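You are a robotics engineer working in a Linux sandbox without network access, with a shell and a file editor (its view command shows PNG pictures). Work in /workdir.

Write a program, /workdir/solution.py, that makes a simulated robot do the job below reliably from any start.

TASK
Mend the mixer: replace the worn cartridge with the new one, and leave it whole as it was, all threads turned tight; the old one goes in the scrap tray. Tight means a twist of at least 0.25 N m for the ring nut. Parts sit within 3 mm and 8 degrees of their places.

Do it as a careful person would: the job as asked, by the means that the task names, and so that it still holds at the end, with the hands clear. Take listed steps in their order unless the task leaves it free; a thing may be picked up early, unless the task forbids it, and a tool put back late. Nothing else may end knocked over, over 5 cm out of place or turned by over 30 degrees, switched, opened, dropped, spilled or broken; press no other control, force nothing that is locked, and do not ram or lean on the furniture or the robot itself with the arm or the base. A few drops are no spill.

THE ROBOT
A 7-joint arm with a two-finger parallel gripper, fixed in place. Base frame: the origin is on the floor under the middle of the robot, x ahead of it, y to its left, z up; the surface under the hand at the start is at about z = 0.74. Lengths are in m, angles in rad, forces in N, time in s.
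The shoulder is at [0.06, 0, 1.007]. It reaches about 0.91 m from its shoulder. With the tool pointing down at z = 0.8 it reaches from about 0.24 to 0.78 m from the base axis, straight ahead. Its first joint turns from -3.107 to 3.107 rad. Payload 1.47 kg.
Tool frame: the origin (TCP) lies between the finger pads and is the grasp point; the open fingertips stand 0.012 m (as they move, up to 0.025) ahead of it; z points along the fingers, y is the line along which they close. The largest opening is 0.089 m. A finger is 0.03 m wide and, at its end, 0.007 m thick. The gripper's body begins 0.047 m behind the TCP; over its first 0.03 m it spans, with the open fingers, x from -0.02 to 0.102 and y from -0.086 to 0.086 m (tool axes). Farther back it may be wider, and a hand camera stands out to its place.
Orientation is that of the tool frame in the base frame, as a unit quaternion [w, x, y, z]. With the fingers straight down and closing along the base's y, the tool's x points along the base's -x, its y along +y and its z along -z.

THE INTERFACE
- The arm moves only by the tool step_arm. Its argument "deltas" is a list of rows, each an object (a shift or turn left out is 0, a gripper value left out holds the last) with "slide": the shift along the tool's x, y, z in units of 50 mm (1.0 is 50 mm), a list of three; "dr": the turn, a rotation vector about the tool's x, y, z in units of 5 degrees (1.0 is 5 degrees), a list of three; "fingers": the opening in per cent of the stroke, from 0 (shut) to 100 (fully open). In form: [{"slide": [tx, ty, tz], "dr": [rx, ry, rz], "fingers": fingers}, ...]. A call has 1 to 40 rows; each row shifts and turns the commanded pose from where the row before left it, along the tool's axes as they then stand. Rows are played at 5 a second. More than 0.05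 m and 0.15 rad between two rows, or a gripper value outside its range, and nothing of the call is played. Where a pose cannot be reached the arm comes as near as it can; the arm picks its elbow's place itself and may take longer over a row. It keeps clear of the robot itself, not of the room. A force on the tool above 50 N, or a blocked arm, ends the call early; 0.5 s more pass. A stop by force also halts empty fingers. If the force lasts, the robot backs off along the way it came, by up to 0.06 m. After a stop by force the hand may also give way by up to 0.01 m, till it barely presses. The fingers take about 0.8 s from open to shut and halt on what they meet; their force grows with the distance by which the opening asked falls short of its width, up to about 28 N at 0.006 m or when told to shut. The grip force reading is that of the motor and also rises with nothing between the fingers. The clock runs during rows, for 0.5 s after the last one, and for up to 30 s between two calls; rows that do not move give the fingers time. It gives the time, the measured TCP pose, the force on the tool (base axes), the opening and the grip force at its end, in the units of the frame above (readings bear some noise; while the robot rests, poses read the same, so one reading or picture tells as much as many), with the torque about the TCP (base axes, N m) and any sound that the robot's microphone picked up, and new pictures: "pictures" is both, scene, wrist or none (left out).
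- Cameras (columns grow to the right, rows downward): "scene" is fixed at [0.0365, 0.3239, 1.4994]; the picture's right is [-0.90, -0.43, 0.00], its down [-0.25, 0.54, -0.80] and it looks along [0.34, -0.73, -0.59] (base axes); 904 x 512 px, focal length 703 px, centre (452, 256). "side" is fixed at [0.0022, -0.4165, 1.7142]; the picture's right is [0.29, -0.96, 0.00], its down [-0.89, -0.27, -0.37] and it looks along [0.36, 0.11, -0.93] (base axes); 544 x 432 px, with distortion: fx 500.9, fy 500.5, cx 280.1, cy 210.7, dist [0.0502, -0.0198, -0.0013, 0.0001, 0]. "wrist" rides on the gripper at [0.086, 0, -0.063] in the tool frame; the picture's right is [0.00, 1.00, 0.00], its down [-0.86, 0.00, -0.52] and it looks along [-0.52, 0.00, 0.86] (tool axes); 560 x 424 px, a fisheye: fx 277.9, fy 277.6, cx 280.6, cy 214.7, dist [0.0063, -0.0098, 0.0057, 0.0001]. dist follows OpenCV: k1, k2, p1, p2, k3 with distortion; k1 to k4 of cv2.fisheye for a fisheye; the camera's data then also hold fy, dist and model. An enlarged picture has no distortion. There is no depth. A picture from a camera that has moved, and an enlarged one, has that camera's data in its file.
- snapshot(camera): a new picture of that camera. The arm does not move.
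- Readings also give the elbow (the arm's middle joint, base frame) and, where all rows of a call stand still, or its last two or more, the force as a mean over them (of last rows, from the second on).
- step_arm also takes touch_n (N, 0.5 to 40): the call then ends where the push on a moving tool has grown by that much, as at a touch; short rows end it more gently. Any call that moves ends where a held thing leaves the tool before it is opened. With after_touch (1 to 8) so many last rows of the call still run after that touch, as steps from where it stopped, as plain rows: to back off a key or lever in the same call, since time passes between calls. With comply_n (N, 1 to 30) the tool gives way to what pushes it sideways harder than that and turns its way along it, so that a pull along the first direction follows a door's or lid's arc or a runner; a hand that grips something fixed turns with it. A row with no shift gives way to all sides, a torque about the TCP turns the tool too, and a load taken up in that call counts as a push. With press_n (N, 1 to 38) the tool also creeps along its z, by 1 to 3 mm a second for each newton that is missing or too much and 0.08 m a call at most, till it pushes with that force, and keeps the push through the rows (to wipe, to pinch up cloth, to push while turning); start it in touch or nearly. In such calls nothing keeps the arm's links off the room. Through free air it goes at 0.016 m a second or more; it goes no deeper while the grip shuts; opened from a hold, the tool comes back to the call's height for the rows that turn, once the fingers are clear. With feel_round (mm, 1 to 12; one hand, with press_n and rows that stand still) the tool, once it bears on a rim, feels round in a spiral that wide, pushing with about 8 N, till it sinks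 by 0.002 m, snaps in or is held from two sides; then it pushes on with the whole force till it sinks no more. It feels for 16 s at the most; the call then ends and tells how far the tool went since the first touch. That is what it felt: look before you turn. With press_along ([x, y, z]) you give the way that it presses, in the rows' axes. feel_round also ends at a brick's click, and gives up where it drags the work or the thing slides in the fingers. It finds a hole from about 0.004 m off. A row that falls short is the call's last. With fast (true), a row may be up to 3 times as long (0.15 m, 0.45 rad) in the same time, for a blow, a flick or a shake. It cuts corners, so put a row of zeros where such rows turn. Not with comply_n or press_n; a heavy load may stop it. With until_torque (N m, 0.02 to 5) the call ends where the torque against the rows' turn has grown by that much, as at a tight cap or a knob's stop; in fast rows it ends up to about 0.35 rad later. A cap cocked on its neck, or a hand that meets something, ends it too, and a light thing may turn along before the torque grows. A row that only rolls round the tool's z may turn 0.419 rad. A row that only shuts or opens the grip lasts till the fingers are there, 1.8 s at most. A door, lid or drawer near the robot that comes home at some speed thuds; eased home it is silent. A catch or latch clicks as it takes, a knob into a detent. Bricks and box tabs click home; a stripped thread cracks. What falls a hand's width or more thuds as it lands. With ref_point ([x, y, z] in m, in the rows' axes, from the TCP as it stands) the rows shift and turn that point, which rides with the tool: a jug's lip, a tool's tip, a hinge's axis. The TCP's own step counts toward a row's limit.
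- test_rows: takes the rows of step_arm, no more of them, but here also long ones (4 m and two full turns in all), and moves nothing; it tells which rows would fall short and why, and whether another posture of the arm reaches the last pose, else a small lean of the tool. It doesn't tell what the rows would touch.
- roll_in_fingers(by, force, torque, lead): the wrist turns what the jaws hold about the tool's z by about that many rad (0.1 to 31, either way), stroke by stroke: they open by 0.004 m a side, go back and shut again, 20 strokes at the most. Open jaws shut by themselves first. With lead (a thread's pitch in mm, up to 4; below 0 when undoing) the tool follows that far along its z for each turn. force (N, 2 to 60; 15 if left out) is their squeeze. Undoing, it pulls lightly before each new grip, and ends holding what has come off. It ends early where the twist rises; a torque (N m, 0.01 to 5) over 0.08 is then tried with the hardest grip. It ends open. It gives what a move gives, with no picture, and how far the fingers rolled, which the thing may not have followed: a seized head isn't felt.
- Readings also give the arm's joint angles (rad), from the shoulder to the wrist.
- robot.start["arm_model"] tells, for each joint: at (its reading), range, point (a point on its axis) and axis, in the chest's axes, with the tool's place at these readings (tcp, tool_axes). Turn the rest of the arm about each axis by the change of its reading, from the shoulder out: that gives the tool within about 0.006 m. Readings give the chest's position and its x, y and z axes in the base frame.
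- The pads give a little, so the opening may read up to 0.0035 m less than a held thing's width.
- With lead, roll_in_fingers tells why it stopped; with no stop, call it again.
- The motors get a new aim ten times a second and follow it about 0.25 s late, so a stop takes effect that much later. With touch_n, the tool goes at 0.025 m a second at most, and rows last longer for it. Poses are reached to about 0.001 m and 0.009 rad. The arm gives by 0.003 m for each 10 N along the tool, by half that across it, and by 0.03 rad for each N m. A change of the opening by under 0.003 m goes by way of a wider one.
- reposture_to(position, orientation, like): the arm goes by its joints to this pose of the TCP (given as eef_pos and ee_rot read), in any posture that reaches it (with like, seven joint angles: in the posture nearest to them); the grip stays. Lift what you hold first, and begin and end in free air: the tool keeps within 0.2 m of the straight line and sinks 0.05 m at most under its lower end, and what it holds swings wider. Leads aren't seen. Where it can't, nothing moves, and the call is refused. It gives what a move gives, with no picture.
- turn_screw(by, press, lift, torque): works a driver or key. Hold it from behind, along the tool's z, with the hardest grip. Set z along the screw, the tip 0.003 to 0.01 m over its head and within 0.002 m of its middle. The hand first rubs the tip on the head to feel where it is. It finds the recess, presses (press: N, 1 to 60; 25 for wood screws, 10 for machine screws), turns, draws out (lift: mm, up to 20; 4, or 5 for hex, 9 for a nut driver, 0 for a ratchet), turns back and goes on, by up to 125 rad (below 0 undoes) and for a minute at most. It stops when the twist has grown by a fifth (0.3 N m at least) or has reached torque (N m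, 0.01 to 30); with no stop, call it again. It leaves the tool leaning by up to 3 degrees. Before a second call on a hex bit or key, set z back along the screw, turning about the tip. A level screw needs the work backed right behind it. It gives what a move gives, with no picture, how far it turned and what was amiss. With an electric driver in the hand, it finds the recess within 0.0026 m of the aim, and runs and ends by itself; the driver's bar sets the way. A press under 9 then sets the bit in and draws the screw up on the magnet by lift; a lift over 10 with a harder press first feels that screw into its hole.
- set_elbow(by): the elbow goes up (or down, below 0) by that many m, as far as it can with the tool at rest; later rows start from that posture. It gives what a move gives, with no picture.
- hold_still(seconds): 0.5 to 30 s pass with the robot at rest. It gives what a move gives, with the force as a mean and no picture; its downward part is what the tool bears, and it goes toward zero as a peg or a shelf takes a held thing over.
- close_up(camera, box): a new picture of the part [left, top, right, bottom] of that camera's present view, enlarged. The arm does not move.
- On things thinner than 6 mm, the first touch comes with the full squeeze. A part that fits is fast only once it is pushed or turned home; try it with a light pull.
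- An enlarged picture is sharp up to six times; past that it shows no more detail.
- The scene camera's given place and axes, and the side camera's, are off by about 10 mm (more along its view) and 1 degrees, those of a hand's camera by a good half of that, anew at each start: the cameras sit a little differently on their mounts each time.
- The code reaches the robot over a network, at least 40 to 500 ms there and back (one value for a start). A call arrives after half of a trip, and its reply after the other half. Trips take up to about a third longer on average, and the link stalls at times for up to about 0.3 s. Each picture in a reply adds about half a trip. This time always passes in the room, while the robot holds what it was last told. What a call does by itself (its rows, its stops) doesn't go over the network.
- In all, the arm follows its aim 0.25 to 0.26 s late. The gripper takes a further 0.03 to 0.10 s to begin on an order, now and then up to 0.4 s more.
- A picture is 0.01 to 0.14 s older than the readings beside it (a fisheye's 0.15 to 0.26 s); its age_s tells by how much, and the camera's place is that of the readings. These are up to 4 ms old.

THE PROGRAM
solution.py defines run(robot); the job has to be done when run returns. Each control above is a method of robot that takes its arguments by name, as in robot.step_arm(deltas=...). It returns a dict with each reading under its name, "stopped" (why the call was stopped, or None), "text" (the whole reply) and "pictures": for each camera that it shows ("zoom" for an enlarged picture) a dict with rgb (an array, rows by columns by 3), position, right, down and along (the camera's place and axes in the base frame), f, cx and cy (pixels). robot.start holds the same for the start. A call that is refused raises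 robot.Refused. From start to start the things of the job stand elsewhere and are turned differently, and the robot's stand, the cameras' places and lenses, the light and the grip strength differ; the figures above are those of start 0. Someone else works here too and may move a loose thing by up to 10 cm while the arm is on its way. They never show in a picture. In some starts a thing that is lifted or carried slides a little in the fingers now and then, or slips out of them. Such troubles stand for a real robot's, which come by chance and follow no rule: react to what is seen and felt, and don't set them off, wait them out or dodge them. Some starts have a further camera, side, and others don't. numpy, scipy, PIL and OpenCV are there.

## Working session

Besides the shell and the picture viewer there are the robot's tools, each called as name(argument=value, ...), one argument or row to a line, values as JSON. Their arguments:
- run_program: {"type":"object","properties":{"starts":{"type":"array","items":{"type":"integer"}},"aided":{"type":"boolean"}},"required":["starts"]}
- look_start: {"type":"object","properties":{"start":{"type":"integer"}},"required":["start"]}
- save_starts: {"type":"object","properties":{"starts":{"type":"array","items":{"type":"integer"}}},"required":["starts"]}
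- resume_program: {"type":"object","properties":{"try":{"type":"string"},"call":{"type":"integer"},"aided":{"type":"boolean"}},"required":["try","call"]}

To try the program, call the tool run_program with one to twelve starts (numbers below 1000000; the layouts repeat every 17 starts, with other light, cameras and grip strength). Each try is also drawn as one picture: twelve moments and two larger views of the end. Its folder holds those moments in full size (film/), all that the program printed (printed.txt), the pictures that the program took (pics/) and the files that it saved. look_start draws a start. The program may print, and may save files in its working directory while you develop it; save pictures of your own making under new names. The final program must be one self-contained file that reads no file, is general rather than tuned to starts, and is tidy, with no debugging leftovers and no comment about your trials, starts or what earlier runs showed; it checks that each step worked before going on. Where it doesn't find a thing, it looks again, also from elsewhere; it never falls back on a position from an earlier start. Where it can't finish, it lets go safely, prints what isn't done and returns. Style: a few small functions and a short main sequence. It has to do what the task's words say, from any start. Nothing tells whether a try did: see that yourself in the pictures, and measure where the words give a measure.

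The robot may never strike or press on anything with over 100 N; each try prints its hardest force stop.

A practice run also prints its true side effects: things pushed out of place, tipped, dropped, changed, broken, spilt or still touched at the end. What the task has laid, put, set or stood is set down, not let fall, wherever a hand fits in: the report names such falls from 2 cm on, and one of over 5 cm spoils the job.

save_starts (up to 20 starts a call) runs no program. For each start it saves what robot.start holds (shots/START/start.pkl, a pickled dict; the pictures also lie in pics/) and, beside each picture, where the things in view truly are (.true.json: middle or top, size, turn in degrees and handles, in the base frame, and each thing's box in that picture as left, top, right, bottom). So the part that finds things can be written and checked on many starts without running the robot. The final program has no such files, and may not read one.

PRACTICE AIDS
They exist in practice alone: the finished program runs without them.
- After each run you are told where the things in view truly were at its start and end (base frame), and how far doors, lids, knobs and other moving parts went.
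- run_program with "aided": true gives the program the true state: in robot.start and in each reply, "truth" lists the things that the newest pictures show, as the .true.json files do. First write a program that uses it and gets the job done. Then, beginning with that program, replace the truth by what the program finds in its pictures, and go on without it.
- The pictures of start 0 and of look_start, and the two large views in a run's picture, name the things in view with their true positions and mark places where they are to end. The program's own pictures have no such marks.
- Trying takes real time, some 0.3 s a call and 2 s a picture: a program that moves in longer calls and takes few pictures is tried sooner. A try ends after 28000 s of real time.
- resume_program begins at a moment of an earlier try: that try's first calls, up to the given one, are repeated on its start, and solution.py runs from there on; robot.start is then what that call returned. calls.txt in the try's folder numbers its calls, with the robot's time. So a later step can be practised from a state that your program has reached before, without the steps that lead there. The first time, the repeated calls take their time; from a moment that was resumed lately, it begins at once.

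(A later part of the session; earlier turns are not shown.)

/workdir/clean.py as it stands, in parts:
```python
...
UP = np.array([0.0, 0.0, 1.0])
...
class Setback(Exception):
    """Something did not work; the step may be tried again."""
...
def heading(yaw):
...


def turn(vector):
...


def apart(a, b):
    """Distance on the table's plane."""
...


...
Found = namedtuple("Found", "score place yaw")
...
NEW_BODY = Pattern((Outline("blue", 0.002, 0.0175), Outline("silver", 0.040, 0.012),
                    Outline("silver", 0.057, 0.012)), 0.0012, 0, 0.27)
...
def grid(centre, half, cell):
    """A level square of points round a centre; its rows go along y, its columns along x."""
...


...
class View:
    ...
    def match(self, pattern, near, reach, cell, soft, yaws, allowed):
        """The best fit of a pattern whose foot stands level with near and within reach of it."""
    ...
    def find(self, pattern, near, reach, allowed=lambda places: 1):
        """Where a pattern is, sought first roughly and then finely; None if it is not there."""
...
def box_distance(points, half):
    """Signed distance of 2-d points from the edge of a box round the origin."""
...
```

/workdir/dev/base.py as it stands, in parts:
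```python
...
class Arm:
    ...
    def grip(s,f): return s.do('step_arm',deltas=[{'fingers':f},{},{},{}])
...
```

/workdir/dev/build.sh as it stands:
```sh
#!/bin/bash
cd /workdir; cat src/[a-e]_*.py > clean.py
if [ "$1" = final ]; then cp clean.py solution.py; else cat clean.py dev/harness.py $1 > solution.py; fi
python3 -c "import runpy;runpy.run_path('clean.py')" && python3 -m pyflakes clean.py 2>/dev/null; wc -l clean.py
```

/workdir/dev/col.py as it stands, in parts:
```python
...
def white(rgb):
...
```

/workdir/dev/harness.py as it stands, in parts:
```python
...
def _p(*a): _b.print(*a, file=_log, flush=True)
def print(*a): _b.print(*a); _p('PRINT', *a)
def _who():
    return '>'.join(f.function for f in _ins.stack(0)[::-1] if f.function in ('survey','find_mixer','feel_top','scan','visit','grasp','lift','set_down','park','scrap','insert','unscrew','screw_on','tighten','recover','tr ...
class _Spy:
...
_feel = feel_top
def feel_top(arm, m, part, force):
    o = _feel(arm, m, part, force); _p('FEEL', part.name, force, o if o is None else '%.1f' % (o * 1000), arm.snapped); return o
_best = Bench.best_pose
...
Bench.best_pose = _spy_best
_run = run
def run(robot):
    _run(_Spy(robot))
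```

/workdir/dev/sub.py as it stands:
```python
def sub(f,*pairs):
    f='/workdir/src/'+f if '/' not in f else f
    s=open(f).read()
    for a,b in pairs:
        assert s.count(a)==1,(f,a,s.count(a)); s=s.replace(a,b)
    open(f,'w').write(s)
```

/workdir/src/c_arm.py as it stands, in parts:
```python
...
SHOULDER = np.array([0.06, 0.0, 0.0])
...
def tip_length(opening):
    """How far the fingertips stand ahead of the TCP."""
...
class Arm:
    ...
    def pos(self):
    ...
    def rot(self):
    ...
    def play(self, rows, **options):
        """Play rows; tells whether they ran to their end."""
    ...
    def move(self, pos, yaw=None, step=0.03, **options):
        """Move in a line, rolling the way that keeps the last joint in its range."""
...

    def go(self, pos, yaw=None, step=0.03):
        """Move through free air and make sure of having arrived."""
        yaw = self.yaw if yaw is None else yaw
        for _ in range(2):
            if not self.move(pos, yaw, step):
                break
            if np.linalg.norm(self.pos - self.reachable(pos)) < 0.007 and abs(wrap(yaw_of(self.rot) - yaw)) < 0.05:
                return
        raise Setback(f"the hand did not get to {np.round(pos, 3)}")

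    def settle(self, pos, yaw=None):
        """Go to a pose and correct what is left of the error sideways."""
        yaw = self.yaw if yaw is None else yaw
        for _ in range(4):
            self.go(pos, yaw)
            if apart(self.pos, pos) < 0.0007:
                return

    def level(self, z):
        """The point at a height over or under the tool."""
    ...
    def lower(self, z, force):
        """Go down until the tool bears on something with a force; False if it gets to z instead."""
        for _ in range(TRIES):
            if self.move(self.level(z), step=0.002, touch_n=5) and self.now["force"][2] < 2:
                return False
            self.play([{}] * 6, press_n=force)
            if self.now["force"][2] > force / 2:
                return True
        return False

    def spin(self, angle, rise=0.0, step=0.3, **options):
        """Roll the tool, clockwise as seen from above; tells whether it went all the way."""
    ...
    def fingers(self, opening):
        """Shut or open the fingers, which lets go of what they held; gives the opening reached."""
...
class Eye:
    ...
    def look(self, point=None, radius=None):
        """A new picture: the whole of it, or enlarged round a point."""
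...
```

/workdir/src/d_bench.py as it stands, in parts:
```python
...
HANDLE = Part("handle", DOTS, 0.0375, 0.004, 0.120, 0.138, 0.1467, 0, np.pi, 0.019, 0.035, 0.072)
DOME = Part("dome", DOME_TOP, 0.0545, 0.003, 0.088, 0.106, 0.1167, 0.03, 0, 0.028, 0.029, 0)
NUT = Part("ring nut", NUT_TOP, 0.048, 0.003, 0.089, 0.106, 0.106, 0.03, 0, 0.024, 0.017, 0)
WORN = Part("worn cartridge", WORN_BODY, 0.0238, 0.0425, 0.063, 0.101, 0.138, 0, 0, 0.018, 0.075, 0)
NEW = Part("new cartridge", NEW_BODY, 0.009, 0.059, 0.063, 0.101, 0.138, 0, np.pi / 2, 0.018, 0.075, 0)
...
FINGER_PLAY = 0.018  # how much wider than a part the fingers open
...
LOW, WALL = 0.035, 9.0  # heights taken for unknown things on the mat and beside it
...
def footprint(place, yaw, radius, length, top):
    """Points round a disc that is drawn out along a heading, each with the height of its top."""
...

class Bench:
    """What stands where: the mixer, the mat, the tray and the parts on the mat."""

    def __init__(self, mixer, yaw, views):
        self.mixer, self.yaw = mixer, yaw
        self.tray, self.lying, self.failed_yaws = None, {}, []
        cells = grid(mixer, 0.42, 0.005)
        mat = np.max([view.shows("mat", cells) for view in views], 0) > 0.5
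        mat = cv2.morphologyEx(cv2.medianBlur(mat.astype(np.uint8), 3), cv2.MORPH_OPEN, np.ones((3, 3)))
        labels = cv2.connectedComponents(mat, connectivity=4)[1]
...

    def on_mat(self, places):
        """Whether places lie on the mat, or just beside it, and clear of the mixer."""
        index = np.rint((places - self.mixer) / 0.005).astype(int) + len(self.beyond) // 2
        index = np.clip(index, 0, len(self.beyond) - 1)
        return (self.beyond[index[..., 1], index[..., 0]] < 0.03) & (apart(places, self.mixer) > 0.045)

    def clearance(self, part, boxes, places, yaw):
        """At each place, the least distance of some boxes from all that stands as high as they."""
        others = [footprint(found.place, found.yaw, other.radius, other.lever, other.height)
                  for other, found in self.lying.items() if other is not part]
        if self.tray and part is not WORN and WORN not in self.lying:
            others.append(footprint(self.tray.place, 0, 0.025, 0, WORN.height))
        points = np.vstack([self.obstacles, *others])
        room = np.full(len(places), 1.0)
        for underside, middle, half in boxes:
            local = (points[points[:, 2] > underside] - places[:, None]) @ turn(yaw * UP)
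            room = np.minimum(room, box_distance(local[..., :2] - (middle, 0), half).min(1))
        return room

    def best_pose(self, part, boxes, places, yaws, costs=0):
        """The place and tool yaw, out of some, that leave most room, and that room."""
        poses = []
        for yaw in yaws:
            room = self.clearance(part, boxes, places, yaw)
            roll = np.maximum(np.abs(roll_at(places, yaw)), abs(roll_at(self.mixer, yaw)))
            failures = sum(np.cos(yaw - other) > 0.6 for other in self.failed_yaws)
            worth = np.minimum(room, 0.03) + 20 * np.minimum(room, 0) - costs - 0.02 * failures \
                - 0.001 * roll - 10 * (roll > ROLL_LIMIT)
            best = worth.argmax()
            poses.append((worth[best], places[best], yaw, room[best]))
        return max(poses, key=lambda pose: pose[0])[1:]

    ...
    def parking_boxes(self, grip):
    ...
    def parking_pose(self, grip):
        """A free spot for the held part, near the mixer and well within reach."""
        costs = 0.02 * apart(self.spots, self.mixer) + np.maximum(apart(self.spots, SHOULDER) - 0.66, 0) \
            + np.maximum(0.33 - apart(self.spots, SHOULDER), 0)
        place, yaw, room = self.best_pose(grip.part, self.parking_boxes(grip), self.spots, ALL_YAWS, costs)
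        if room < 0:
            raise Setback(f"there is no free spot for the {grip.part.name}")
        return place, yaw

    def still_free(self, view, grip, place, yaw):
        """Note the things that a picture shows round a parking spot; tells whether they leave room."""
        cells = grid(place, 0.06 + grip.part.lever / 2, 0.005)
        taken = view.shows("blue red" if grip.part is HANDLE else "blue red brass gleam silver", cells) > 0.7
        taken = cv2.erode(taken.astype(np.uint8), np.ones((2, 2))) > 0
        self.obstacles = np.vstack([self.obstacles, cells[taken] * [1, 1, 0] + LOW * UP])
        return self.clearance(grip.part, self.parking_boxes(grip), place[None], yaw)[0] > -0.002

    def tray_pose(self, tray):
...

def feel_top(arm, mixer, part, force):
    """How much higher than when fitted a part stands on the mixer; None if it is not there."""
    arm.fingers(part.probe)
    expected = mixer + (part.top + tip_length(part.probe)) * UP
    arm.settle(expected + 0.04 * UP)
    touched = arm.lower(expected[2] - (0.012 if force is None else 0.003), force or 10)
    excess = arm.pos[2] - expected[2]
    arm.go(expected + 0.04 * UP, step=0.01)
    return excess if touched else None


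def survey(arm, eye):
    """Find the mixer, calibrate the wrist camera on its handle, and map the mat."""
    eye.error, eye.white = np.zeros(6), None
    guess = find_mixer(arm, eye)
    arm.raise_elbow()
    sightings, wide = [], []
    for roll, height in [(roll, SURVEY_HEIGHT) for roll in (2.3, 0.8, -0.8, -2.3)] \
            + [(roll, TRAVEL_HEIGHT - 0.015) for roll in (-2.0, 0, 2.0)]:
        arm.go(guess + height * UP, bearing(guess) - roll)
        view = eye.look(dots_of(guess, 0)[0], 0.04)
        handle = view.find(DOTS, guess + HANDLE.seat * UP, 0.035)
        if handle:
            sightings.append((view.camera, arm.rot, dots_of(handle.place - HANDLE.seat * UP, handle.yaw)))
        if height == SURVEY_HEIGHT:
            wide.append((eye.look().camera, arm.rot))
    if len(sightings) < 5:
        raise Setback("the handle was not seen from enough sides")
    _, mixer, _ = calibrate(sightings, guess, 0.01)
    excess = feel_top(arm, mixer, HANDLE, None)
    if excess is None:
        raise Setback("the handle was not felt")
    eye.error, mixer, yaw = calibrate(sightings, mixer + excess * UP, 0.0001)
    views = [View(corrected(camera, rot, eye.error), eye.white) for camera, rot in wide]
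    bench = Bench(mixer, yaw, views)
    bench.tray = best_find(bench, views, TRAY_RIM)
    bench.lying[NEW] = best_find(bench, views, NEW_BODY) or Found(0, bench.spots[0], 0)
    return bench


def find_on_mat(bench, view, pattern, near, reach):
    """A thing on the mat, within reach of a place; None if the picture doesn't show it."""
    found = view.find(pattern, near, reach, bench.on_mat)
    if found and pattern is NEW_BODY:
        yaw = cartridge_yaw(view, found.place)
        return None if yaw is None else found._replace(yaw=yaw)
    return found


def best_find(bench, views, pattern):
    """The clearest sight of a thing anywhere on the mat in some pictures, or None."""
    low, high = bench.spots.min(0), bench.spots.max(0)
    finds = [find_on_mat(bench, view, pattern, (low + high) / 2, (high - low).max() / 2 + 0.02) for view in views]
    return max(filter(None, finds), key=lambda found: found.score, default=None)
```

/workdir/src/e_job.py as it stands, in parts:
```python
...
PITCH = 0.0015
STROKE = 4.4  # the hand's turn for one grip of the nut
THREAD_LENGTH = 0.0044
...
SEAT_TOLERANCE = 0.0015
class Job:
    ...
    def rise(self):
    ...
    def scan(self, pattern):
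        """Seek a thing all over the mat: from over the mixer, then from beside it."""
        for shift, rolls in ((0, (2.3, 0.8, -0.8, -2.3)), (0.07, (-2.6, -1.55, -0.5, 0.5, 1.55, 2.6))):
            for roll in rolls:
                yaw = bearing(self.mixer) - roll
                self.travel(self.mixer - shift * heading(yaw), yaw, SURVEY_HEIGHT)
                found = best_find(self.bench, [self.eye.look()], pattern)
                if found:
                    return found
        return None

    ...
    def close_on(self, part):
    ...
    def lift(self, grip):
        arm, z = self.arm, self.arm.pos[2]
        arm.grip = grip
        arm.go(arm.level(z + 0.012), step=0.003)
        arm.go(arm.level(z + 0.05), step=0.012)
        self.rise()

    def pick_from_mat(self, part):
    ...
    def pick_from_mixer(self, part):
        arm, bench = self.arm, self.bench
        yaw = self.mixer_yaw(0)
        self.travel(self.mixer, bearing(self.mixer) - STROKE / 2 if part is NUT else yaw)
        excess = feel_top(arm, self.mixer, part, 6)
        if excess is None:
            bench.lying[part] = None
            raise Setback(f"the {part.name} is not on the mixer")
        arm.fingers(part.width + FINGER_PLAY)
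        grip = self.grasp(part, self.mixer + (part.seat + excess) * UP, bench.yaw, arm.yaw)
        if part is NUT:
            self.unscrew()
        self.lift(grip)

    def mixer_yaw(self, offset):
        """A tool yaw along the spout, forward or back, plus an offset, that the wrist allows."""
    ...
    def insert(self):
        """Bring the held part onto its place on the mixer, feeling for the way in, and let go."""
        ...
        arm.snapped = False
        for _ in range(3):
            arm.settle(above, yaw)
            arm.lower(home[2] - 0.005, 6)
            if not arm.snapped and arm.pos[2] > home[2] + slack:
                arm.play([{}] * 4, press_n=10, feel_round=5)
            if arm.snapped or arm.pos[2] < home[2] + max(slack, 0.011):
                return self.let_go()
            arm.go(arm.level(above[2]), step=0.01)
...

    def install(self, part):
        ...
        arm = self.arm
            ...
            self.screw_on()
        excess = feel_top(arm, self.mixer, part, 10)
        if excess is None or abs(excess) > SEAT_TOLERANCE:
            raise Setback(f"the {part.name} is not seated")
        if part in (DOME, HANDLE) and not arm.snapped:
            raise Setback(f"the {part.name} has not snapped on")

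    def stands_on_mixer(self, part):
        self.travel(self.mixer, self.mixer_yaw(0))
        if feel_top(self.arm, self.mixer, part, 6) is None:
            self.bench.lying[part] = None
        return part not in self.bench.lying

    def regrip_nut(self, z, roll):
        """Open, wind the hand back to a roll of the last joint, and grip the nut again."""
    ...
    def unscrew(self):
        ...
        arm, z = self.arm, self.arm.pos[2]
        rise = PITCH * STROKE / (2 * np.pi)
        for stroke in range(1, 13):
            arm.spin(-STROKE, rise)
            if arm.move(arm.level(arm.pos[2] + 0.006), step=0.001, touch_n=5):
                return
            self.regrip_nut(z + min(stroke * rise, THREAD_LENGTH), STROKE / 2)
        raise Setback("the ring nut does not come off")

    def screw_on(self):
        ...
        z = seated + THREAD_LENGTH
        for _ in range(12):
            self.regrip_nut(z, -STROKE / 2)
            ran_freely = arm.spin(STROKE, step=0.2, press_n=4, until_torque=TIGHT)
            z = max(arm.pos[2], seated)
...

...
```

```bash
cd /workdir && for r in runs/019_*; do grep -cE '^POSE [a-z ]* [0-9]{3} ' $r/log.txt; done | tr '\n' ' '; python3 - <<'E'
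import sys; sys.path.insert(0,'dev')
from sub import sub
sub('c_arm.py',
('''    def go(self, pos, yaw=None, step=0.03):
        """Move through free air and make sure of having arrived."""
        yaw = self.yaw if yaw is None else yaw
''','''    def go(self, pos, yaw=None, step=None):
        """Move through free air, gently when carrying, and make sure of having arrived."""
        yaw = self.yaw if yaw is None else yaw
        step = step or (0.012 if self.grip else 0.03)
'''),
('''    def settle(self, pos, yaw=None):
        """Go to a pose and correct what is left of the error sideways."""
        yaw = self.yaw if yaw is None else yaw
        for _ in range(4):
            self.go(pos, yaw)
            if apart(self.pos, pos) < 0.0007:
                return
''','''    def settle(self, pos, yaw=None, within=0.0007):
        """Go to a pose and correct what is left of the error sideways."""
        yaw = self.yaw if yaw is None else yaw
        for _ in range(20):
            self.go(pos, yaw)
            if apart(self.pos, pos) < within:
                return
'''),
('''            if self.move(self.level(z), step=0.002, touch_n=5) and self.now["force"][2] < 2:
                return False
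''','''            self.move(self.level(z), step=0.002, touch_n=5)
            if self.pos[2] < z + 0.002:
                return False
'''))
sub('d_bench.py',
('''class Bench:
''','''def clearance(points, boxes, places, yaw):
    """At each place, the least distance of some boxes from the points that stand as high as they."""
    room = np.full(len(places), 1.0)
    for underside, middle, half in boxes:
        local = (points[points[:, 2] > underside] - places[:, None]) @ turn(yaw * UP)
        room = np.minimum(room, box_distance(local[..., :2] - (middle, 0), half).min(1, initial=1))
    return room


class Bench:
'''),
('''    def on_mat(self, places):
        """Whether places lie on the mat, or just beside it, and clear of the mixer."""
''','''    def on_mat(self, places, margin):
        """Whether places lie on the mat, or within a margin of it, and clear of the mixer."""
'''),
('''index[..., 0]] < 0.03) &''','''index[..., 0]] < margin) &'''),
('''    def clearance(self, part, boxes, places, yaw):
        """At each place, the least distance of some boxes from all that stands as high as they."""
        others = [footprint(found.place, found.yaw, other.radius, other.lever, other.height)
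                  for other, found in self.lying.items() if other is not part]
        if self.tray and part is not WORN and WORN not in self.lying:
            others.append(footprint(self.tray.place, 0, 0.025, 0, WORN.height))
        points = np.vstack([self.obstacles, *others])
        room = np.full(len(places), 1.0)
        for underside, middle, half in boxes:
            local = (points[points[:, 2] > underside] - places[:, None]) @ turn(yaw * UP)
            room = np.minimum(room, box_distance(local[..., :2] - (middle, 0), half).min(1))
        return room

''',''),
('''        poses = []
        for yaw in yaws:
            room = self.clearance(part, boxes, places, yaw)
''','''        others = [footprint(found.place, found.yaw, other.radius, other.lever, other.height)
                  for other, found in {WORN: self.tray, **self.lying}.items() if found and other is not part]
        points, poses = np.vstack([self.obstacles, *others]), []
        for yaw in yaws:
            room = clearance(points, boxes, places, yaw)
'''),
('np.minimum(room, 0.03) + 20','np.minimum(room, 0.02) + 20'),
('''        """A free spot for the held part, near the mixer and well within reach."""
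        costs = 0.02 * apart(self.spots, self.mixer) + np.maximum(apart(self.spots, SHOULDER) - 0.66, 0) \\
            + np.maximum(0.33 - apart(self.spots, SHOULDER), 0)
''','''        """A free spot for the held part: near the mixer, back from the table's edge, well within reach."""
        across, reach = heading(self.yaw + np.pi / 2), apart(self.spots, SHOULDER)
        depth = self.spots @ across * np.sign(self.mixer @ across)
        costs = 0.02 * apart(self.spots, self.mixer) + 0.2 * np.maximum(depth.min() + 0.11 - depth, 0) \\
            + np.abs(reach - np.clip(reach, 0.33, 0.66))
'''),
('''        """Note the things that a picture shows round a parking spot; tells whether they leave room."""
''','''        """Whether a picture shows room at a parking spot; if it doesn't, the spot is given up."""
'''),
('''        self.obstacles = np.vstack([self.obstacles, cells[taken] * [1, 1, 0] + LOW * UP])
        return self.clearance(grip.part, self.parking_boxes(grip), place[None], yaw)[0] > -0.002
''','''        free = clearance(cells[taken], self.parking_boxes(grip), place[None], yaw)[0] > -0.002
        self.spots = self.spots[free | (apart(self.spots, place) > 0.04)]
        return free
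'''),
('''        cells = grid(place, 0.06 + grip.part.lever / 2, 0.005)
''','''        cells = grid(place, 0.06 + grip.part.lever / 2, 0.005)
        tops = cells * [1, 1, 0] + LOW * UP
'''),
('clearance(cells[taken], self','clearance(tops[taken], self'),
('''def feel_top(arm, mixer, part, force):
    """How much higher than when fitted a part stands on the mixer; None if it is not there."""
    arm.fingers(part.probe)
    expected = mixer + (part.top + tip_length(part.probe)) * UP
    arm.settle(expected + 0.04 * UP)
    touched = arm.lower(expected[2] - (0.012 if force is None else 0.003), force or 10)
    excess = arm.pos[2] - expected[2]
    arm.go(expected + 0.04 * UP, step=0.01)
    return excess if touched else None
''','''def feel_top(arm, mixer, part):
    """Press the fingertips on the mixer; gives how much higher they stop than on a fitted part."""
    arm.fingers(part.probe)
    expected = mixer + (part.top + tip_length(part.probe)) * UP
    arm.settle(expected + 0.04 * UP)
    touched = arm.lower(expected[2] - 0.016, 10)
    excess = arm.pos[2] - expected[2]
    arm.go(expected + 0.04 * UP, step=0.01)
    return excess if touched else -np.inf
'''),
('''    excess = feel_top(arm, mixer, HANDLE, None)
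    if excess is None:
''','''    excess = feel_top(arm, mixer, HANDLE)
    if np.isinf(excess):
'''),
('''def find_on_mat(bench, view, pattern, near, reach):
    """A thing on the mat, within reach of a place; None if the picture doesn't show it."""
    found = view.find(pattern, near, reach, bench.on_mat)
''','''def find_on_mat(bench, view, pattern, near, reach, margin=0.1):
    """A thing on or beside the mat, within reach of a place; None if the picture doesn't show it."""
    found = view.find(pattern, near, reach, lambda places: bench.on_mat(places, margin))
'''),
('''def best_find(bench, views, pattern):''','''def best_find(bench, views, pattern, margin=0.03):'''),
('''    low, high = bench.spots.min(0), bench.spots.max(0)
    finds = [find_on_mat(bench, view, pattern, (low + high) / 2, (high - low).max() / 2 + 0.02) for view in views]
''','''    low, high = bench.spots.min(0), bench.spots.max(0)
    reach = (high - low).max() / 2 + margin
    finds = [find_on_mat(bench, view, pattern, (low + high) / 2, reach, margin) for view in views]
'''),
('''best_find(bench, views, NEW_BODY) or Found(0, bench.spots[0], 0)''','''best_find(bench, views, NEW_BODY)'''))
sub('e_job.py',
('''                found = best_find(self.bench, [self.eye.look()], pattern)
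''','''                found = best_find(self.bench, [self.eye.look()], pattern, margin=0.03 + shift)
'''),
('''        arm, z = self.arm, self.arm.pos[2]
        arm.grip = grip
        arm.go(arm.level(z + 0.012), step=0.003)
        arm.go(arm.level(z + 0.05), step=0.012)
        self.rise()
''','''        self.arm.grip = grip
        self.arm.go(self.arm.level(self.arm.pos[2] + 0.012), step=0.003)
        self.rise()
'''),
('''        excess = feel_top(arm, self.mixer, part, 6)
        if excess is None:
''','''        excess = feel_top(arm, self.mixer, part)
        if excess < -SEAT_TOLERANCE:
'''),
('''            if not arm.snapped and arm.pos[2] > home[2] + slack:
                arm.play([{}] * 4, press_n=10, feel_round=5)
''','''            for _ in range(2):
                if not arm.snapped and arm.pos[2] > home[2] + slack:
                    arm.play([{}] * 4, press_n=10, feel_round=5)
'''),
('''        excess = feel_top(arm, self.mixer, part, 10)
        if excess is None or abs(excess) > SEAT_TOLERANCE:
            raise Setback(f"the {part.name} is not seated")
        if part in (DOME, HANDLE) and not arm.snapped:
            raise Setback(f"the {part.name} has not snapped on")
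''','''        for _ in range(3):
            if abs(feel_top(arm, self.mixer, part)) > SEAT_TOLERANCE:
                raise Setback(f"the {part.name} is not seated")
            if arm.snapped or part not in (DOME, HANDLE):
                return
        raise Setback(f"the {part.name} has not snapped on")
'''),
('''        if feel_top(self.arm, self.mixer, part, 6) is None:
''','''        if feel_top(self.arm, self.mixer, part) < -SEAT_TOLERANCE:
'''),
('''        rise = PITCH * STROKE / (2 * np.pi)
        for stroke in range(1, 13):
            arm.spin(-STROKE, rise)
            if arm.move(arm.level(arm.pos[2] + 0.006), step=0.001, touch_n=5):
                return
            self.regrip_nut(z + min(stroke * rise, THREAD_LENGTH), STROKE / 2)
        raise Setback("the ring nut does not come off")
''','''        rise, grips = PITCH * STROKE / (2 * np.pi), []
        for stroke in range(1, 13):
            before = arm.pos, arm.rot
            arm.spin(-STROKE, rise)
            after = arm.pos, arm.rot
            arm.move(arm.level(arm.pos[2] + 0.007), step=0.001, touch_n=5)
            if arm.pos[2] > after[0][2] + 0.004:
                return self.refine_axis(grips)
            grips += [before, after]
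            self.regrip_nut(z + min(stroke * rise, THREAD_LENGTH), STROKE / 2)
        raise Setback("the ring nut does not come off")

    def refine_axis(self, grips):
        """Correct the mixer's place: the threaded nut drew each grip to its middle, along the tool's y."""
        if len(grips) >= 4:
            offsets = [rot[:2, 1] @ (pos - self.mixer)[:2] for pos, rot in grips]
            self.mixer[:2] += np.linalg.lstsq([rot[:2, 1] for _, rot in grips], offsets, rcond=None)[0]

    def centre_cartridge(self):
        """Shift the cartridge to the middle of its bore, without which the handle does not hold."""
        arm = self.arm
        stem = self.mixer + (NEW.seat + NEW.hold + 0.002 + tip_length(NEW.width)) * UP
        arm.fingers(NUT.width + FINGER_PLAY)
        arm.go(stem, step=0.01)
        arm.fingers(NEW.width + FINGER_PLAY)
        for offset in (0, np.pi / 2):
            arm.settle(stem, self.mixer_yaw(offset))
            self.close_on(NEW)
            along = heading(arm.yaw)
            arm.settle(stem + along * (along @ (arm.pos - stem)), within=0.0002)
            arm.fingers(NEW.width + FINGER_PLAY)
'''),
('''        for _ in range(12):
            self.regrip_nut(z, -STROKE / 2)
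''','''        for stroke in range(12):
            if stroke == 2:
                self.centre_cartridge()
            self.regrip_nut(z, -STROKE / 2)
'''))
sub('/workdir/dev/harness.py',
('''def feel_top(arm, m, part, force):
    o = _feel(arm, m, part, force); _p('FEEL', part.name, force, o if o is None else '%.1f' % (o * 1000), arm.snapped); return o''',
'''def feel_top(arm, m, part):
    o = _feel(arm, m, part); _p('FEEL', part.name, '%.1f' % (o * 1000), arm.snapped); return o'''),
("'screw_on',","'screw_on','centre_cartridge',"),
('''_run = run
''','''_survey = survey
def survey(arm, eye):
    b = _survey(arm, eye); _p('EYE', _json.dumps([eye.error.tolist(), eye.white.tolist(), b.mixer.tolist(), b.yaw])); return b
_run = run
'''))
E
cat > dev/x_resid.py <<'E'

_screw = Job.screw_on
def _spy_screw(self):
    _screw(self); arm = self.arm
    stem = self.mixer + (NEW.seat + NEW.hold + 0.002 + tip_length(NEW.width)) * UP; out = []
    arm.fingers(0.027)
    for off in (0, np.pi / 2):
        arm.settle(stem, self.mixer_yaw(off)); arm.fingers(0); arm.play([{}] * 3); out.append(arm.rot[:, 1] * (arm.rot[:, 1] @ (arm.pos - np.round(self.mixer / 0.005) * 0.005))); arm.fingers(0.027)
    arm.go(stem + 0.02 * UP)
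    _p('RESID', np.round(sum(out)[:2] * 1000, 2), 'axis', np.round((self.mixer - np.round(self.mixer / 0.005) * 0.005)[:2] * 1000, 2))
Job.screw_on = _spy_screw
E
dev/build.sh dev/x_resid.py
```

```text
4 4 4 3 8 4 3 3 3 3 3 6 957 clean.py
```

run_program(
  starts=[204,208,211,212,213,215,216,217,218,219,220,222],
  aided=true,
)

```text
start 204: the program ran to its end; ended at 367 s after 241 calls; force stops 0; side effects: none; picture: runs/023_start204/film.png
truly, at the start (base frame, m): new cartridge middle [0.248, -0.276, 0.777], turned 17.0 degrees; dome cover middle [0.435, -0.265, 0.843], turned -90.0 degrees; mixer handle middle [0.435, -0.301, 0.878], turned -90.0 degrees; scrap top [0.407, -0.417, 0.744], turned 114.0 degrees
truly, at the end (base frame, m): new cartridge middle [0.248, -0.276, 0.777], turned 17.0 degrees; ring nut middle [0.435, -0.265, 0.837], turned -90.0 degrees; dome cover middle [0.435, -0.265, 0.843], turned -90.0 degrees; mixer handle middle [0.38, -0.321, 0.754], turned -12.0 degrees; worn cartridge middle [0.435, -0.265, 0.84], turned -90.0 degrees; scrap top [0.407, -0.417, 0.744], turned 114.0 degrees; tap leaflet middle [0.643, -0.272, 0.873], turned -88.0 degrees; scrap tray middle [0.407, -0.417, 0.754], turned 114.0 degrees; carrier handle middle [0.265, -0.027, 0.828], turned -90.0 degrees; yellow hood middle [0.435, -0.005, 0.763], turned -90.0 degrees; pink hood middle [0.355, -0.005, 0.763], turned -90.0 degrees; green hood middle [0.52, -0.005, 0.763], turned -90.0 degrees; vent insert middle [0.265, 0.043, 0.749], turned -90.0 degrees
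Setback: the handle slipped out of the fingers
Setback: the handle was not found
Setback: the handle is not on the mixer
Setback: the handle was not found
Setback: the handle is not on the mixer
Setback: the handle was not found
Not done: take off the handle; take off the dome; unscrew the ring nut; put the worn cartridge in the scrap tray; put in the new cartridge; screw the ring nut tight; put on the dome; put on the handle

start 208: the program ran to its end; ended at 683 s after 363 calls; force stops 0; side effects: none; picture: runs/023_start208/film.png
truly, at the start (base frame, m): new cartridge middle [0.241, 0.375, 0.777], turned -15.0 degrees; dome cover middle [0.365, 0.485, 0.843], turned 0.0 degrees; mixer handle middle [0.401, 0.485, 0.878], turned 0.0 degrees; scrap top [0.554, 0.442, 0.744], turned -178.0 degrees; carrier handle middle [0.127, 0.315, 0.828], turned 0.0 degrees; pink hood middle [0.105, 0.405, 0.763], turned 0.0 degrees
truly, at the end (base frame, m): new cartridge middle [0.365, 0.485, 0.84], turned 0.0 degrees; dome cover middle [0.365, 0.485, 0.843], turned 0.0 degrees; mixer handle middle [0.401, 0.485, 0.878], turned 0.0 degrees; worn cartridge middle [0.549, 0.43, 0.781], turned 90.0 degrees; scrap top [0.554, 0.442, 0.744], turned -178.0 degrees; tap leaflet middle [0.376, 0.714, 0.873], turned -5.0 degrees; scrap tray middle [0.554, 0.442, 0.754], turned -178.0 degrees; carrier handle middle [0.127, 0.315, 0.828], turned 0.0 degrees; yellow hood middle [0.105, 0.485, 0.763], turned 0.0 degrees; pink hood middle [0.105, 0.405, 0.763], turned 0.0 degrees; green hood middle [0.105, 0.57, 0.763], turned 0.0 degrees; vent insert middle [0.057, 0.315, 0.749], turned 0.0 degrees
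The mixer is mended.

start 211: the program ran to its end; ended at 688 s after 427 calls; force stops 0; side effects: none; picture: runs/023_start211/film.png
truly, at the start (base frame, m): new cartridge middle [0.3, -0.529, 0.777], turned -108.0 degrees; dome cover middle [0.435, -0.365, 0.843], turned -90.0 degrees; mixer handle middle [0.435, -0.401, 0.878], turned -90.0 degrees; scrap top [0.476, -0.497, 0.744], turned -154.0 degrees; carrier handle middle [0.265, -0.127, 0.828], turned -90.0 degrees; pink hood middle [0.355, -0.105, 0.763], turned -90.0 degrees; yellow hood middle [0.435, -0.105, 0.763], turned -90.0 degrees; green collar middle [0.36, 0.01, 0.749], turned -90.0 degrees; vent insert middle [0.265, -0.057, 0.749], turned -90.0 degrees; green hood middle [0.52, -0.105, 0.763], turned -90.0 degrees; vent insert middle [0.265, 0.009, 0.749], turned -90.0 degrees; pink collar middle [0.36, 0.095, 0.749], turned -90.0 degrees; vent insert middle [0.265, 0.075, 0.749], turned -90.0 degrees
truly, at the end (base frame, m): new cartridge middle [0.436, -0.365, 0.84], turned 90.0 degrees; dome cover middle [0.435, -0.365, 0.843], turned 90.0 degrees; mixer handle middle [0.435, -0.401, 0.878], turned -91.0 degrees; worn cartridge middle [0.494, -0.502, 0.781], turned -180.0 degrees; scrap top [0.476, -0.497, 0.744], turned -154.0 degrees; scrap tray middle [0.476, -0.497, 0.754], turned -154.0 degrees; tap leaflet middle [0.689, -0.37, 0.873], turned -95.0 degrees; carrier handle middle [0.265, -0.127, 0.828], turned -90.0 degrees; yellow hood middle [0.435, -0.105, 0.763], turned -90.0 degrees; pink hood middle [0.355, -0.105, 0.763], turned -90.0 degrees; green hood middle [0.52, -0.105, 0.763], turned -90.0 degrees; vent insert middle [0.265,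 -0.057, 0.749], turned -90.0 degrees
The mixer is mended.

start 212: the program ran to its end; ended at 201 s after 94 calls; force stops 0; side effects: mx cover is still touched; picture: runs/023_start212/film.png
truly, at the start (base frame, m): new cartridge middle [0.364, 0.438, 0.777], turned -15.0 degrees; dome cover middle [0.415, 0.535, 0.843], turned 0.0 degrees; mixer handle middle [0.451, 0.535, 0.878], turned 0.0 degrees; scrap top [0.546, 0.433, 0.744], turned -82.0 degrees; carrier handle middle [0.177, 0.365, 0.828], turned 0.0 degrees; scrap tray middle [0.546, 0.433, 0.754], turned -82.0 degrees
truly, at the end (base frame, m): new cartridge middle [0.364, 0.438, 0.777], turned -15.0 degrees; ring nut middle [0.415, 0.535, 0.837], turned 0.0 degrees; dome cover middle [0.416, 0.534, 0.95], turned 0.0 degrees; mixer handle middle [0.286, 0.565, 0.758], turned 1.0 degrees; worn cartridge middle [0.415, 0.535, 0.84], turned 0.0 degrees; scrap top [0.546, 0.433, 0.744], turned -82.0 degrees; scrap tray middle [0.546, 0.433, 0.754], turned -82.0 degrees; tap leaflet middle [0.422, 0.801, 0.873], turned 16.0 degrees; carrier handle middle [0.177, 0.365, 0.828], turned 0.0 degrees; yellow hood middle [0.155, 0.535, 0.763], turned 0.0 degrees; pink hood middle [0.155, 0.455, 0.763], turned 0.0 degrees; green hood middle [0.155, 0.62, 0.763], turned 0.0 degrees; green collar middle [0.04, 0.46, 0.749], turned 0.0 degrees
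Setback: there is no free spot for the dome
Setback: there is no free spot for the dome
Setback: there is no free spot for the dome
Setback: there is no free spot for the dome
Setback: there is no free spot for the dome
Setback: there is no free spot for the dome
Setback: there is no free spot for the dome
Setback: there is no free spot for the dome
Setback: there is no free spot for the dome
Setback: there is no free spot for the dome
Setback: there is no free spot for the dome
Setback: there is no free spot for the dome
Not done: take off the dome; unscrew the ring nut; put the worn cartridge in the scrap tray; put in the new cartridge; screw the ring nut tight; put on the dome; put on the handle

start 213: the program ran to its end; ended at 684 s after 367 calls; force stops 0; side effects: none; picture: runs/023_start213/film.png
truly, at the start (base frame, m): new cartridge middle [0.233, -0.541, 0.777], turned 154.0 degrees; dome cover middle [0.435, -0.415, 0.843], turned -90.0 degrees; mixer handle middle [0.435, -0.451, 0.878], turned -90.0 degrees; scrap top [0.299, -0.419, 0.744], turned 119.0 degrees; carrier handle middle [0.265, -0.177, 0.828], turned -90.0 degrees; yellow hood middle [0.435, -0.155, 0.763], turned -90.0 degrees; green hood middle [0.52, -0.155, 0.763], turned -90.0 degrees; pink hood middle [0.355, -0.155, 0.763], turned -90.0 degrees; green collar middle [0.36, -0.04, 0.749], turned -90.0 degrees; bottle carrier middle [0.482, 0.045, 0.753], turned -90.0 degrees; pink collar middle [0.36, 0.045, 0.749], turned -90.0 degrees; vent insert middle [0.265, -0.107, 0.749], turned -90.0 degrees; vent insert middle [0.265, -0.041, 0.749], turned -90.0 degrees; vent insert middle [0.265, 0.025, 0.749], turned -90.0 degrees; bottle leaflet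 middle [0.724, 0.045, 0.873], turned -90.0 degrees; yellow collar middle [0.36, 0.13, 0.749], turned -90.0 degrees
truly, at the end (base frame, m): new cartridge middle [0.435, -0.415, 0.84], turned 90.0 degrees; dome cover middle [0.435, -0.415, 0.843], turned -90.0 degrees; mixer handle middle [0.435, -0.451, 0.878], turned -90.0 degrees; worn cartridge middle [0.299, -0.421, 0.781], turned -91.0 degrees; scrap top [0.299, -0.419, 0.744], turned 119.0 degrees; scrap tray middle [0.299, -0.419, 0.754], turned 119.0 degrees; carrier handle middle [0.265, -0.177, 0.828], turned -90.0 degrees; yellow hood middle [0.435, -0.155, 0.763], turned -90.0 degrees; pink hood middle [0.355, -0.155, 0.763], turned -90.0 degrees; green hood middle [0.52, -0.155, 0.763], turned -90.0 degrees; tap leaflet middle [0.761, -0.435, 0.873], turned -93.0 degrees; vent insert middle [0.265, -0.107, 0.749], turned -90.0 degrees
The mixer is mended.

start 215: the program ran to its end; ended at 695 s after 417 calls; force stops 0; side effects: none; picture: runs/023_start215/film.png
truly, at the start (base frame, m): new cartridge middle [0.321, -0.361, 0.777], turned -68.0 degrees; dome cover middle [0.435, -0.465, 0.843], turned -90.0 degrees; mixer handle middle [0.435, -0.501, 0.878], turned -90.0 degrees; scrap top [0.295, -0.555, 0.744], turned -163.0 degrees; carrier handle middle [0.265, -0.227, 0.828], turned -90.0 degrees; pink hood middle [0.355, -0.205, 0.763], turned -90.0 degrees
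truly, at the end (base frame, m): new cartridge middle [0.436, -0.464, 0.84], turned -90.0 degrees; dome cover middle [0.435, -0.465, 0.843], turned -91.0 degrees; mixer handle middle [0.435, -0.501, 0.878], turned -90.0 degrees; worn cartridge middle [0.29, -0.556, 0.781], turned -67.0 degrees; scrap top [0.295, -0.555, 0.744], turned -163.0 degrees; scrap tray middle [0.295, -0.555, 0.754], turned -163.0 degrees; tap leaflet middle [0.713, -0.467, 0.873], turned -105.0 degrees; carrier handle middle [0.265, -0.227, 0.828], turned -90.0 degrees; yellow hood middle [0.435, -0.205, 0.763], turned -90.0 degrees; pink hood middle [0.355, -0.205, 0.763], turned -90.0 degrees; green hood middle [0.52, -0.205, 0.763], turned -90.0 degrees; vent insert middle [0.265, -0.157, 0.749], turned -90.0 degrees
The mixer is mended.

start 216: the program ran to its end; ended at 748 s after 427 calls; force stops 0; side effects: none; picture: runs/023_start216/film.png
truly, at the start (base frame, m): new cartridge middle [0.246, -0.373, 0.777], turned -174.0 degrees; dome cover middle [0.435, -0.315, 0.843], turned -90.0 degrees; mixer handle middle [0.435, -0.351, 0.878], turned -90.0 degrees; scrap top [0.409, -0.454, 0.744], turned 90.0 degrees; carrier handle middle [0.265, -0.077, 0.828], turned -90.0 degrees; scrap tray middle [0.409, -0.454, 0.754], turned 90.0 degrees
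truly, at the end (base frame, m): new cartridge middle [0.435, -0.315, 0.84], turned 90.0 degrees; dome cover middle [0.435, -0.315, 0.843], turned -66.0 degrees; mixer handle middle [0.435, -0.351, 0.878], turned -90.0 degrees; worn cartridge middle [0.389, -0.457, 0.781], turned -158.0 degrees; scrap top [0.409, -0.454, 0.744], turned 90.0 degrees; tap leaflet middle [0.654, -0.336, 0.873], turned -94.0 degrees; scrap tray middle [0.409, -0.454, 0.754], turned 90.0 degrees; carrier handle middle [0.265, -0.077, 0.828], turned -90.0 degrees; yellow hood middle [0.435, -0.055, 0.763], turned -90.0 degrees; pink hood middle [0.355, -0.055, 0.763], turned -90.0 degrees; green hood middle [0.52, -0.055, 0.763], turned -90.0 degrees; vent insert middle [0.265, -0.007, 0.749], turned -90.0 degrees
Setback: the hand did not get to [ 0.435 -0.315  0.921]
The mixer is mended.

start 217: the program ran to its end; ended at 1163 s after 660 calls; force stops 0; side effects: none; picture: runs/023_start217/film.png
truly, at the start (base frame, m): new cartridge middle [0.458, 0.441, 0.777], turned -26.0 degrees; dome cover middle [0.265, 0.585, 0.843], turned 0.0 degrees; mixer handle middle [0.301, 0.585, 0.878], turned 0.0 degrees; scrap top [0.263, 0.45, 0.744], turned 149.0 degrees
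truly, at the end (base frame, m): new cartridge middle [0.265, 0.585, 0.84], turned 0.0 degrees; dome cover middle [0.265, 0.585, 0.843], turned 0.0 degrees; mixer handle middle [0.301, 0.585, 0.878], turned 0.0 degrees; worn cartridge middle [0.27, 0.449, 0.781], turned -1.0 degrees; scrap top [0.263, 0.45, 0.744], turned 149.0 degrees; scrap tray middle [0.263, 0.45, 0.754], turned 149.0 degrees; carrier handle middle [0.027, 0.415, 0.828], turned 0.0 degrees; tap leaflet middle [0.271, 0.887, 0.873], turned 2.0 degrees; yellow hood middle [0.005, 0.585, 0.763], turned 0.0 degrees; pink hood middle [0.005, 0.505, 0.763], turned 0.0 degrees; green hood middle [0.005, 0.67, 0.763], turned 0.0 degrees; vent insert middle [-0.043, 0.415, 0.749], turned 0.0 degrees
Setback: the handle has not snapped on
Setback: the handle has not snapped on
Setback: the handle has not snapped on
Setback: the handle has not snapped on
The mixer is mended.

start 218: the program ran to its end; ended at 676 s after 389 calls; force stops 0; side effects: none; picture: runs/023_start218/film.png
truly, at the start (base frame, m): new cartridge middle [0.398, -0.529, 0.777], turned 131.0 degrees; dome cover middle [0.435, -0.415, 0.843], turned -90.0 degrees; mixer handle middle [0.435, -0.451, 0.878], turned -90.0 degrees; scrap top [0.299, -0.346, 0.744], turned 84.0 degrees; carrier handle middle [0.265, -0.177, 0.828], turned -90.0 degrees; pink hood middle [0.355, -0.155, 0.763], turned -90.0 degrees; yellow hood middle [0.435, -0.155, 0.763], turned -90.0 degrees; green hood middle [0.52, -0.155, 0.763], turned -90.0 degrees; green collar middle [0.36, -0.04, 0.749], turned -90.0 degrees; vent insert middle [0.265, -0.107, 0.749], turned -90.0 degrees; vent insert middle [0.265, -0.041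, 0.749], turned -90.0 degrees; pink collar middle [0.36, 0.045, 0.749], turned -90.0 degrees; vent insert middle [0.265, 0.025, 0.749], turned -90.0 degrees
truly, at the end (base frame, m): new cartridge middle [0.435, -0.415, 0.84], turned 90.0 degrees; dome cover middle [0.435, -0.415, 0.843], turned -90.0 degrees; mixer handle middle [0.435, -0.451, 0.878], turned -90.0 degrees; worn cartridge middle [0.3, -0.347, 0.781], turned -90.0 degrees; scrap top [0.299, -0.346, 0.744], turned 84.0 degrees; scrap tray middle [0.299, -0.346, 0.754], turned 84.0 degrees; carrier handle middle [0.265, -0.177, 0.828], turned -90.0 degrees; tap leaflet middle [0.741, -0.419, 0.873], turned -92.0 degrees; yellow hood middle [0.435, -0.155, 0.763], turned -90.0 degrees; pink hood middle [0.355, -0.155, 0.763], turned -90.0 degrees; green hood middle [0.52, -0.155, 0.763], turned -90.0 degrees; vent insert middle [0.265, -0.107, 0.749], turned -90.0 degrees
The mixer is mended.

start 219: the program ran to its end; ended at 1279 s after 738 calls; force stops 0; side effects: none; picture: runs/023_start219/film.png
truly, at the start (base frame, m): new cartridge middle [0.532, 0.41, 0.777], turned 115.0 degrees; dome cover middle [0.365, 0.485, 0.843], turned 0.0 degrees; mixer handle middle [0.401, 0.485, 0.878], turned 0.0 degrees; scrap top [0.326, 0.332, 0.744], turned 139.0 degrees; carrier handle middle [0.127, 0.315, 0.828], turned 0.0 degrees; green collar middle [-0.01, 0.41, 0.749], turned 0.0 degrees; pink hood middle [0.105, 0.405, 0.763], turned 0.0 degrees; vent insert middle [-0.009, 0.315, 0.749], turned 0.0 degrees; vent insert middle [0.057, 0.315, 0.749], turned 0.0 degrees; vent insert middle [-0.075, 0.315, 0.749], turned 0.0 degrees; pink collar middle [-0.095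, 0.41, 0.749], turned 0.0 degrees; yellow hood middle [0.105, 0.485, 0.763], turned 0.0 degrees; bottle teat middle [-0.164, 0.315, 0.758], turned 0.0 degrees; yellow collar middle [-0.18, 0.41, 0.749], turned 0.0 degrees; bottle carrier middle [-0.095, 0.533, 0.753], turned 0.0 degrees; green hood middle [0.105, 0.57, 0.763], turned 0.0 degrees
truly, at the end (base frame, m): new cartridge middle [0.365, 0.484, 0.84], turned 180.0 degrees; dome cover middle [0.365, 0.485, 0.843], turned 0.0 degrees; mixer handle middle [0.401, 0.485, 0.876], turned 0.0 degrees; worn cartridge middle [0.332, 0.328, 0.781], turned 68.0 degrees; scrap top [0.326, 0.332, 0.744], turned 139.0 degrees; tap leaflet middle [0.373, 0.698, 0.873], turned 2.0 degrees; scrap tray middle [0.326, 0.332, 0.754], turned 139.0 degrees; carrier handle middle [0.127, 0.315, 0.828], turned 0.0 degrees; yellow hood middle [0.105, 0.485, 0.763], turned 0.0 degrees; pink hood middle [0.105, 0.405, 0.763], turned 0.0 degrees; green hood middle [0.105, 0.57, 0.763], turned 0.0 degrees; vent insert middle [0.057, 0.315, 0.749], turned 0.0 degrees
Setback: the handle has not snapped on
Setback: the handle is no longer where it was
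Setback: the handle has not snapped on
Setback: the handle has not snapped on
Setback: the handle has not snapped on
Setback: the handle has not snapped on
Not done: put on the handle

start 220: the program ran to its end; ended at 785 s after 401 calls; force stops 0; side effects: none; picture: runs/023_start220/film.png
truly, at the start (base frame, m): new cartridge middle [0.32, -0.602, 0.777], turned -159.0 degrees; dome cover middle [0.435, -0.465, 0.843], turned -90.0 degrees; mixer handle middle [0.435, -0.501, 0.878], turned -90.0 degrees; scrap top [0.287, -0.435, 0.744], turned 58.0 degrees; carrier handle middle [0.265, -0.227, 0.828], turned -90.0 degrees; green collar middle [0.36, -0.09, 0.749], turned -90.0 degrees; vent insert middle [0.265, -0.091, 0.749], turned -90.0 degrees; vent insert middle [0.265, -0.025, 0.749], turned -90.0 degrees; pink collar middle [0.36, -0.005, 0.749], turned -90.0 degrees; pink hood middle [0.355, -0.205, 0.763], turned -90.0 degrees; vent insert middle [0.265, -0.157, 0.749], turned -90.0 degrees; bottle teat middle [0.265, 0.064, 0.758], turned -90.0 degrees; yellow hood middle [0.435, -0.205, 0.763], turned -90.0 degrees; yellow collar middle [0.36, 0.08, 0.749], turned -90.0 degrees; bottle carrier middle [0.483, -0.005, 0.753], turned -90.0 degrees; yellow baby bottle middle [0.35, 0.195, 0.796], turned -90.0 degrees
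truly, at the end (base frame, m): new cartridge middle [0.435, -0.465, 0.84], turned 90.0 degrees; dome cover middle [0.435, -0.465, 0.843], turned -90.0 degrees; mixer handle middle [0.435, -0.501, 0.878], turned -90.0 degrees; worn cartridge middle [0.285, -0.436, 0.781], turned -90.0 degrees; scrap top [0.287, -0.435, 0.744], turned 58.0 degrees; scrap tray middle [0.287, -0.435, 0.754], turned 58.0 degrees; tap leaflet middle [0.713, -0.464, 0.873], turned -100.0 degrees; carrier handle middle [0.265, -0.227, 0.828], turned -90.0 degrees; yellow hood middle [0.435, -0.205, 0.763], turned -90.0 degrees; pink hood middle [0.355, -0.205, 0.763], turned -90.0 degrees; green hood middle [0.52, -0.205, 0.763], turned -90.0 degrees; vent insert middle [0.265, -0.157, 0.749], turned -90.0 degrees
The mixer is mended.

start 222: the program ran to its end; ended at 726 s after 429 calls; force stops 0; side effects: none; picture: runs/023_start222/film.png
truly, at the start (base frame, m): new cartridge middle [0.659, 0.331, 0.777], turned 148.0 degrees; dome cover middle [0.465, 0.485, 0.843], turned 0.0 degrees; mixer handle middle [0.501, 0.485, 0.878], turned 0.0 degrees; scrap top [0.517, 0.345, 0.744], turned -92.0 degrees; carrier handle middle [0.227, 0.315, 0.828], turned 0.0 degrees
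truly, at the end (base frame, m): new cartridge middle [0.465, 0.485, 0.84], turned -180.0 degrees; dome cover middle [0.465, 0.485, 0.843], turned 0.0 degrees; mixer handle middle [0.501, 0.485, 0.878], turned 1.0 degrees; worn cartridge middle [0.519, 0.344, 0.781], turned 45.0 degrees; scrap top [0.517, 0.345, 0.744], turned -92.0 degrees; scrap tray middle [0.517, 0.345, 0.754], turned -92.0 degrees; tap leaflet middle [0.477, 0.745, 0.873], turned 5.0 degrees; carrier handle middle [0.227, 0.315, 0.828], turned 0.0 degrees; yellow hood middle [0.205, 0.485, 0.763], turned 0.0 degrees; pink hood middle [0.205, 0.405, 0.763], turned 0.0 degrees; green hood middle [0.205, 0.57, 0.763], turned 0.0 degrees; vent insert middle [0.157, 0.315, 0.749], turned 0.0 degrees
Setback: the new cartridge slipped out of the fingers
The mixer is mended.
```

```bash
cd /workdir; cat > dev/sum.py <<'E'
import json,glob,re,sys
for r in sorted(glob.glob(f'/workdir/runs/{sys.argv[1]}_*')):
    L=open(r+'/log.txt').read().split('\n')
    i=[k for k,l in enumerate(L) if l.startswith('FEEL dome')]
    snd=''.join(w[0] for l in L[i[-1] if i else 0:] for w in re.findall(r'\b(snap|pop)\b',l) if l.startswith('  #'))
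    print(r.split('_')[-1],snd,*[l for l in L if l.startswith('RESID')],'| feel',*[l.split()[-2] for l in L if l.startswith('FEEL')][1:],'| rounds',sum('feel_round' in l for l in L),'| room',min(float(l.split()[-1]) for l in L if l.startswith('POSE')),'| park',*[re.search(r'\[.*\]',l).group().replace(' ','') for l in L if re.match(r'POSE [a-z ]* \d{3} ',l)])
E
python3 dev/sum.py 023
```

```text
start204 p | feel -0.2 -8.6 -8.7 | rounds 0 | room 0.018 | park [-0.089-0.091]
start208 s RESID [ 0.61 -0.5 ] axis [ 0.16 -0.17] | feel 0.1 0.2 0.4 0.3 0.3 0.5 0.2 0.1 | rounds 0 | room 0.011 | park [0.06-0.105] [-0.1050.015] [-0.1660.06]
start211 s RESID [0.7 0.2] axis [0.13 0.11] | feel 0.0 -0.0 0.3 0.5 0.3 0.3 0.2 0.0 | rounds 1 | room 0.012 | park [-0.12-0.105] [0.075-0.135] [-0.150.]
start212 p | feel 0.2 0.2 | rounds 0 | room -0.001 | park [-0.1650.029] [-0.1060.104] [-0.1060.104] [-0.1060.104] [-0.1060.104] [-0.1060.104] [-0.1060.104] [-0.1060.104] [-0.1060.104] [-0.1060.104] [-0.1060.104] [-0.1060.104] [-0.1060.104]
start213 sps RESID [ 0.   -1.29] axis [-0.03 -0.05] | feel -0.0 0.3 0.3 0.4 0.4 0.4 -0.1 -0.1 | rounds 0 | room -0.013 | park [-0.09-0.09] [-0.1050.03] [-0.1650.061]
start215 s RESID [0.81 0.5 ] axis [0.01 0.22] | feel -0.1 0.2 0.3 0.1 0.2 0.2 0.1 -0.3 | rounds 1 | room 0.001 | park [-0.1650.015] [-0.090.075] [-0.1050.135]
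start216 sps RESID [-0.31 -0.2 ] axis [0.12 0.23] | feel -0.1 -0.2 0.2 0.2 0.2 0.1 -0.2 -0.0 | rounds 0 | room -0.002 | park [-0.12-0.104] [-0.150.016] [-0.090.031]
start217 spspspspspspspspspspspspspspspspspspspspspspspspspspsps RESID [0.3 0.5] axis [ 0.22 -0.07] | feel 0.1 0.2 0.6 0.4 0.6 0.5 0.1 0.3 0.2 -0.0 0.1 0.3 -0.0 0.1 -0.0 -0.0 0.2 0.2 0.1 -0.1 0.3 0.1 -0.0 0.2 -0.1 -0.1 0.1 0.1 -0.3 0.2 | rounds 0 | room 0.008 | park [-0.15-0.09] [-0.150.03] [-0.090.03] [0.12-0.12] [0.12-0.12] [0.12-0.12] [0.12-0.12]
start218 spsps RESID [ 0.38 -0.79] axis [0.05 0.23] | feel -0.2 -0.0 0.3 0.2 -0.0 0.1 -0.0 -0.3 -0.2 | rounds 0 | room -0.003 | park [0.075-0.12] [-0.15-0.016] [-0.1350.074]
start219 spspspspspspspspspspspspspspspspspspspspspspspspspspspspspspsp RESID [-0.86 -1.29] axis [ 0.31 -0.23] | feel 0.1 0.1 0.3 0.1 0.5 0.4 0.1 -0.0 -0.1 -0.2 -0.4 -0.2 -0.3 -0.1 -0.0 -0.4 -0.2 -0.3 -0.3 -0.2 -0.2 -0.0 -0.3 -0.3 -0.3 -0.0 -0.2 -0.3 -0.0 -0.3 | rounds 0 | room -0.038 | park [-0.165-0.001] [-0.12-0.075] [0.106-0.12] [0.076-0.135] [0.076-0.135] [0.076-0.135] [0.076-0.135]
start220 s RESID [-0.01  0.3 ] axis [0.21 0.16] | feel -0.0 -0.0 0.5 0.3 0.2 -0.0 -0.1 -0.2 | rounds 0 | room 0.006 | park [-0.165-0.015] [-0.165-0.12] [-0.120.12]
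start222 s RESID [-0.34  0.3 ] axis [ 0.22 -0.21] | feel 0.1 0.1 0.2 0.2 0.4 0.3 -0.0 -0.1 | rounds 0 | room 0.005 | park [-0.12-0.105] [-0.150.015] [-0.090.03]
```

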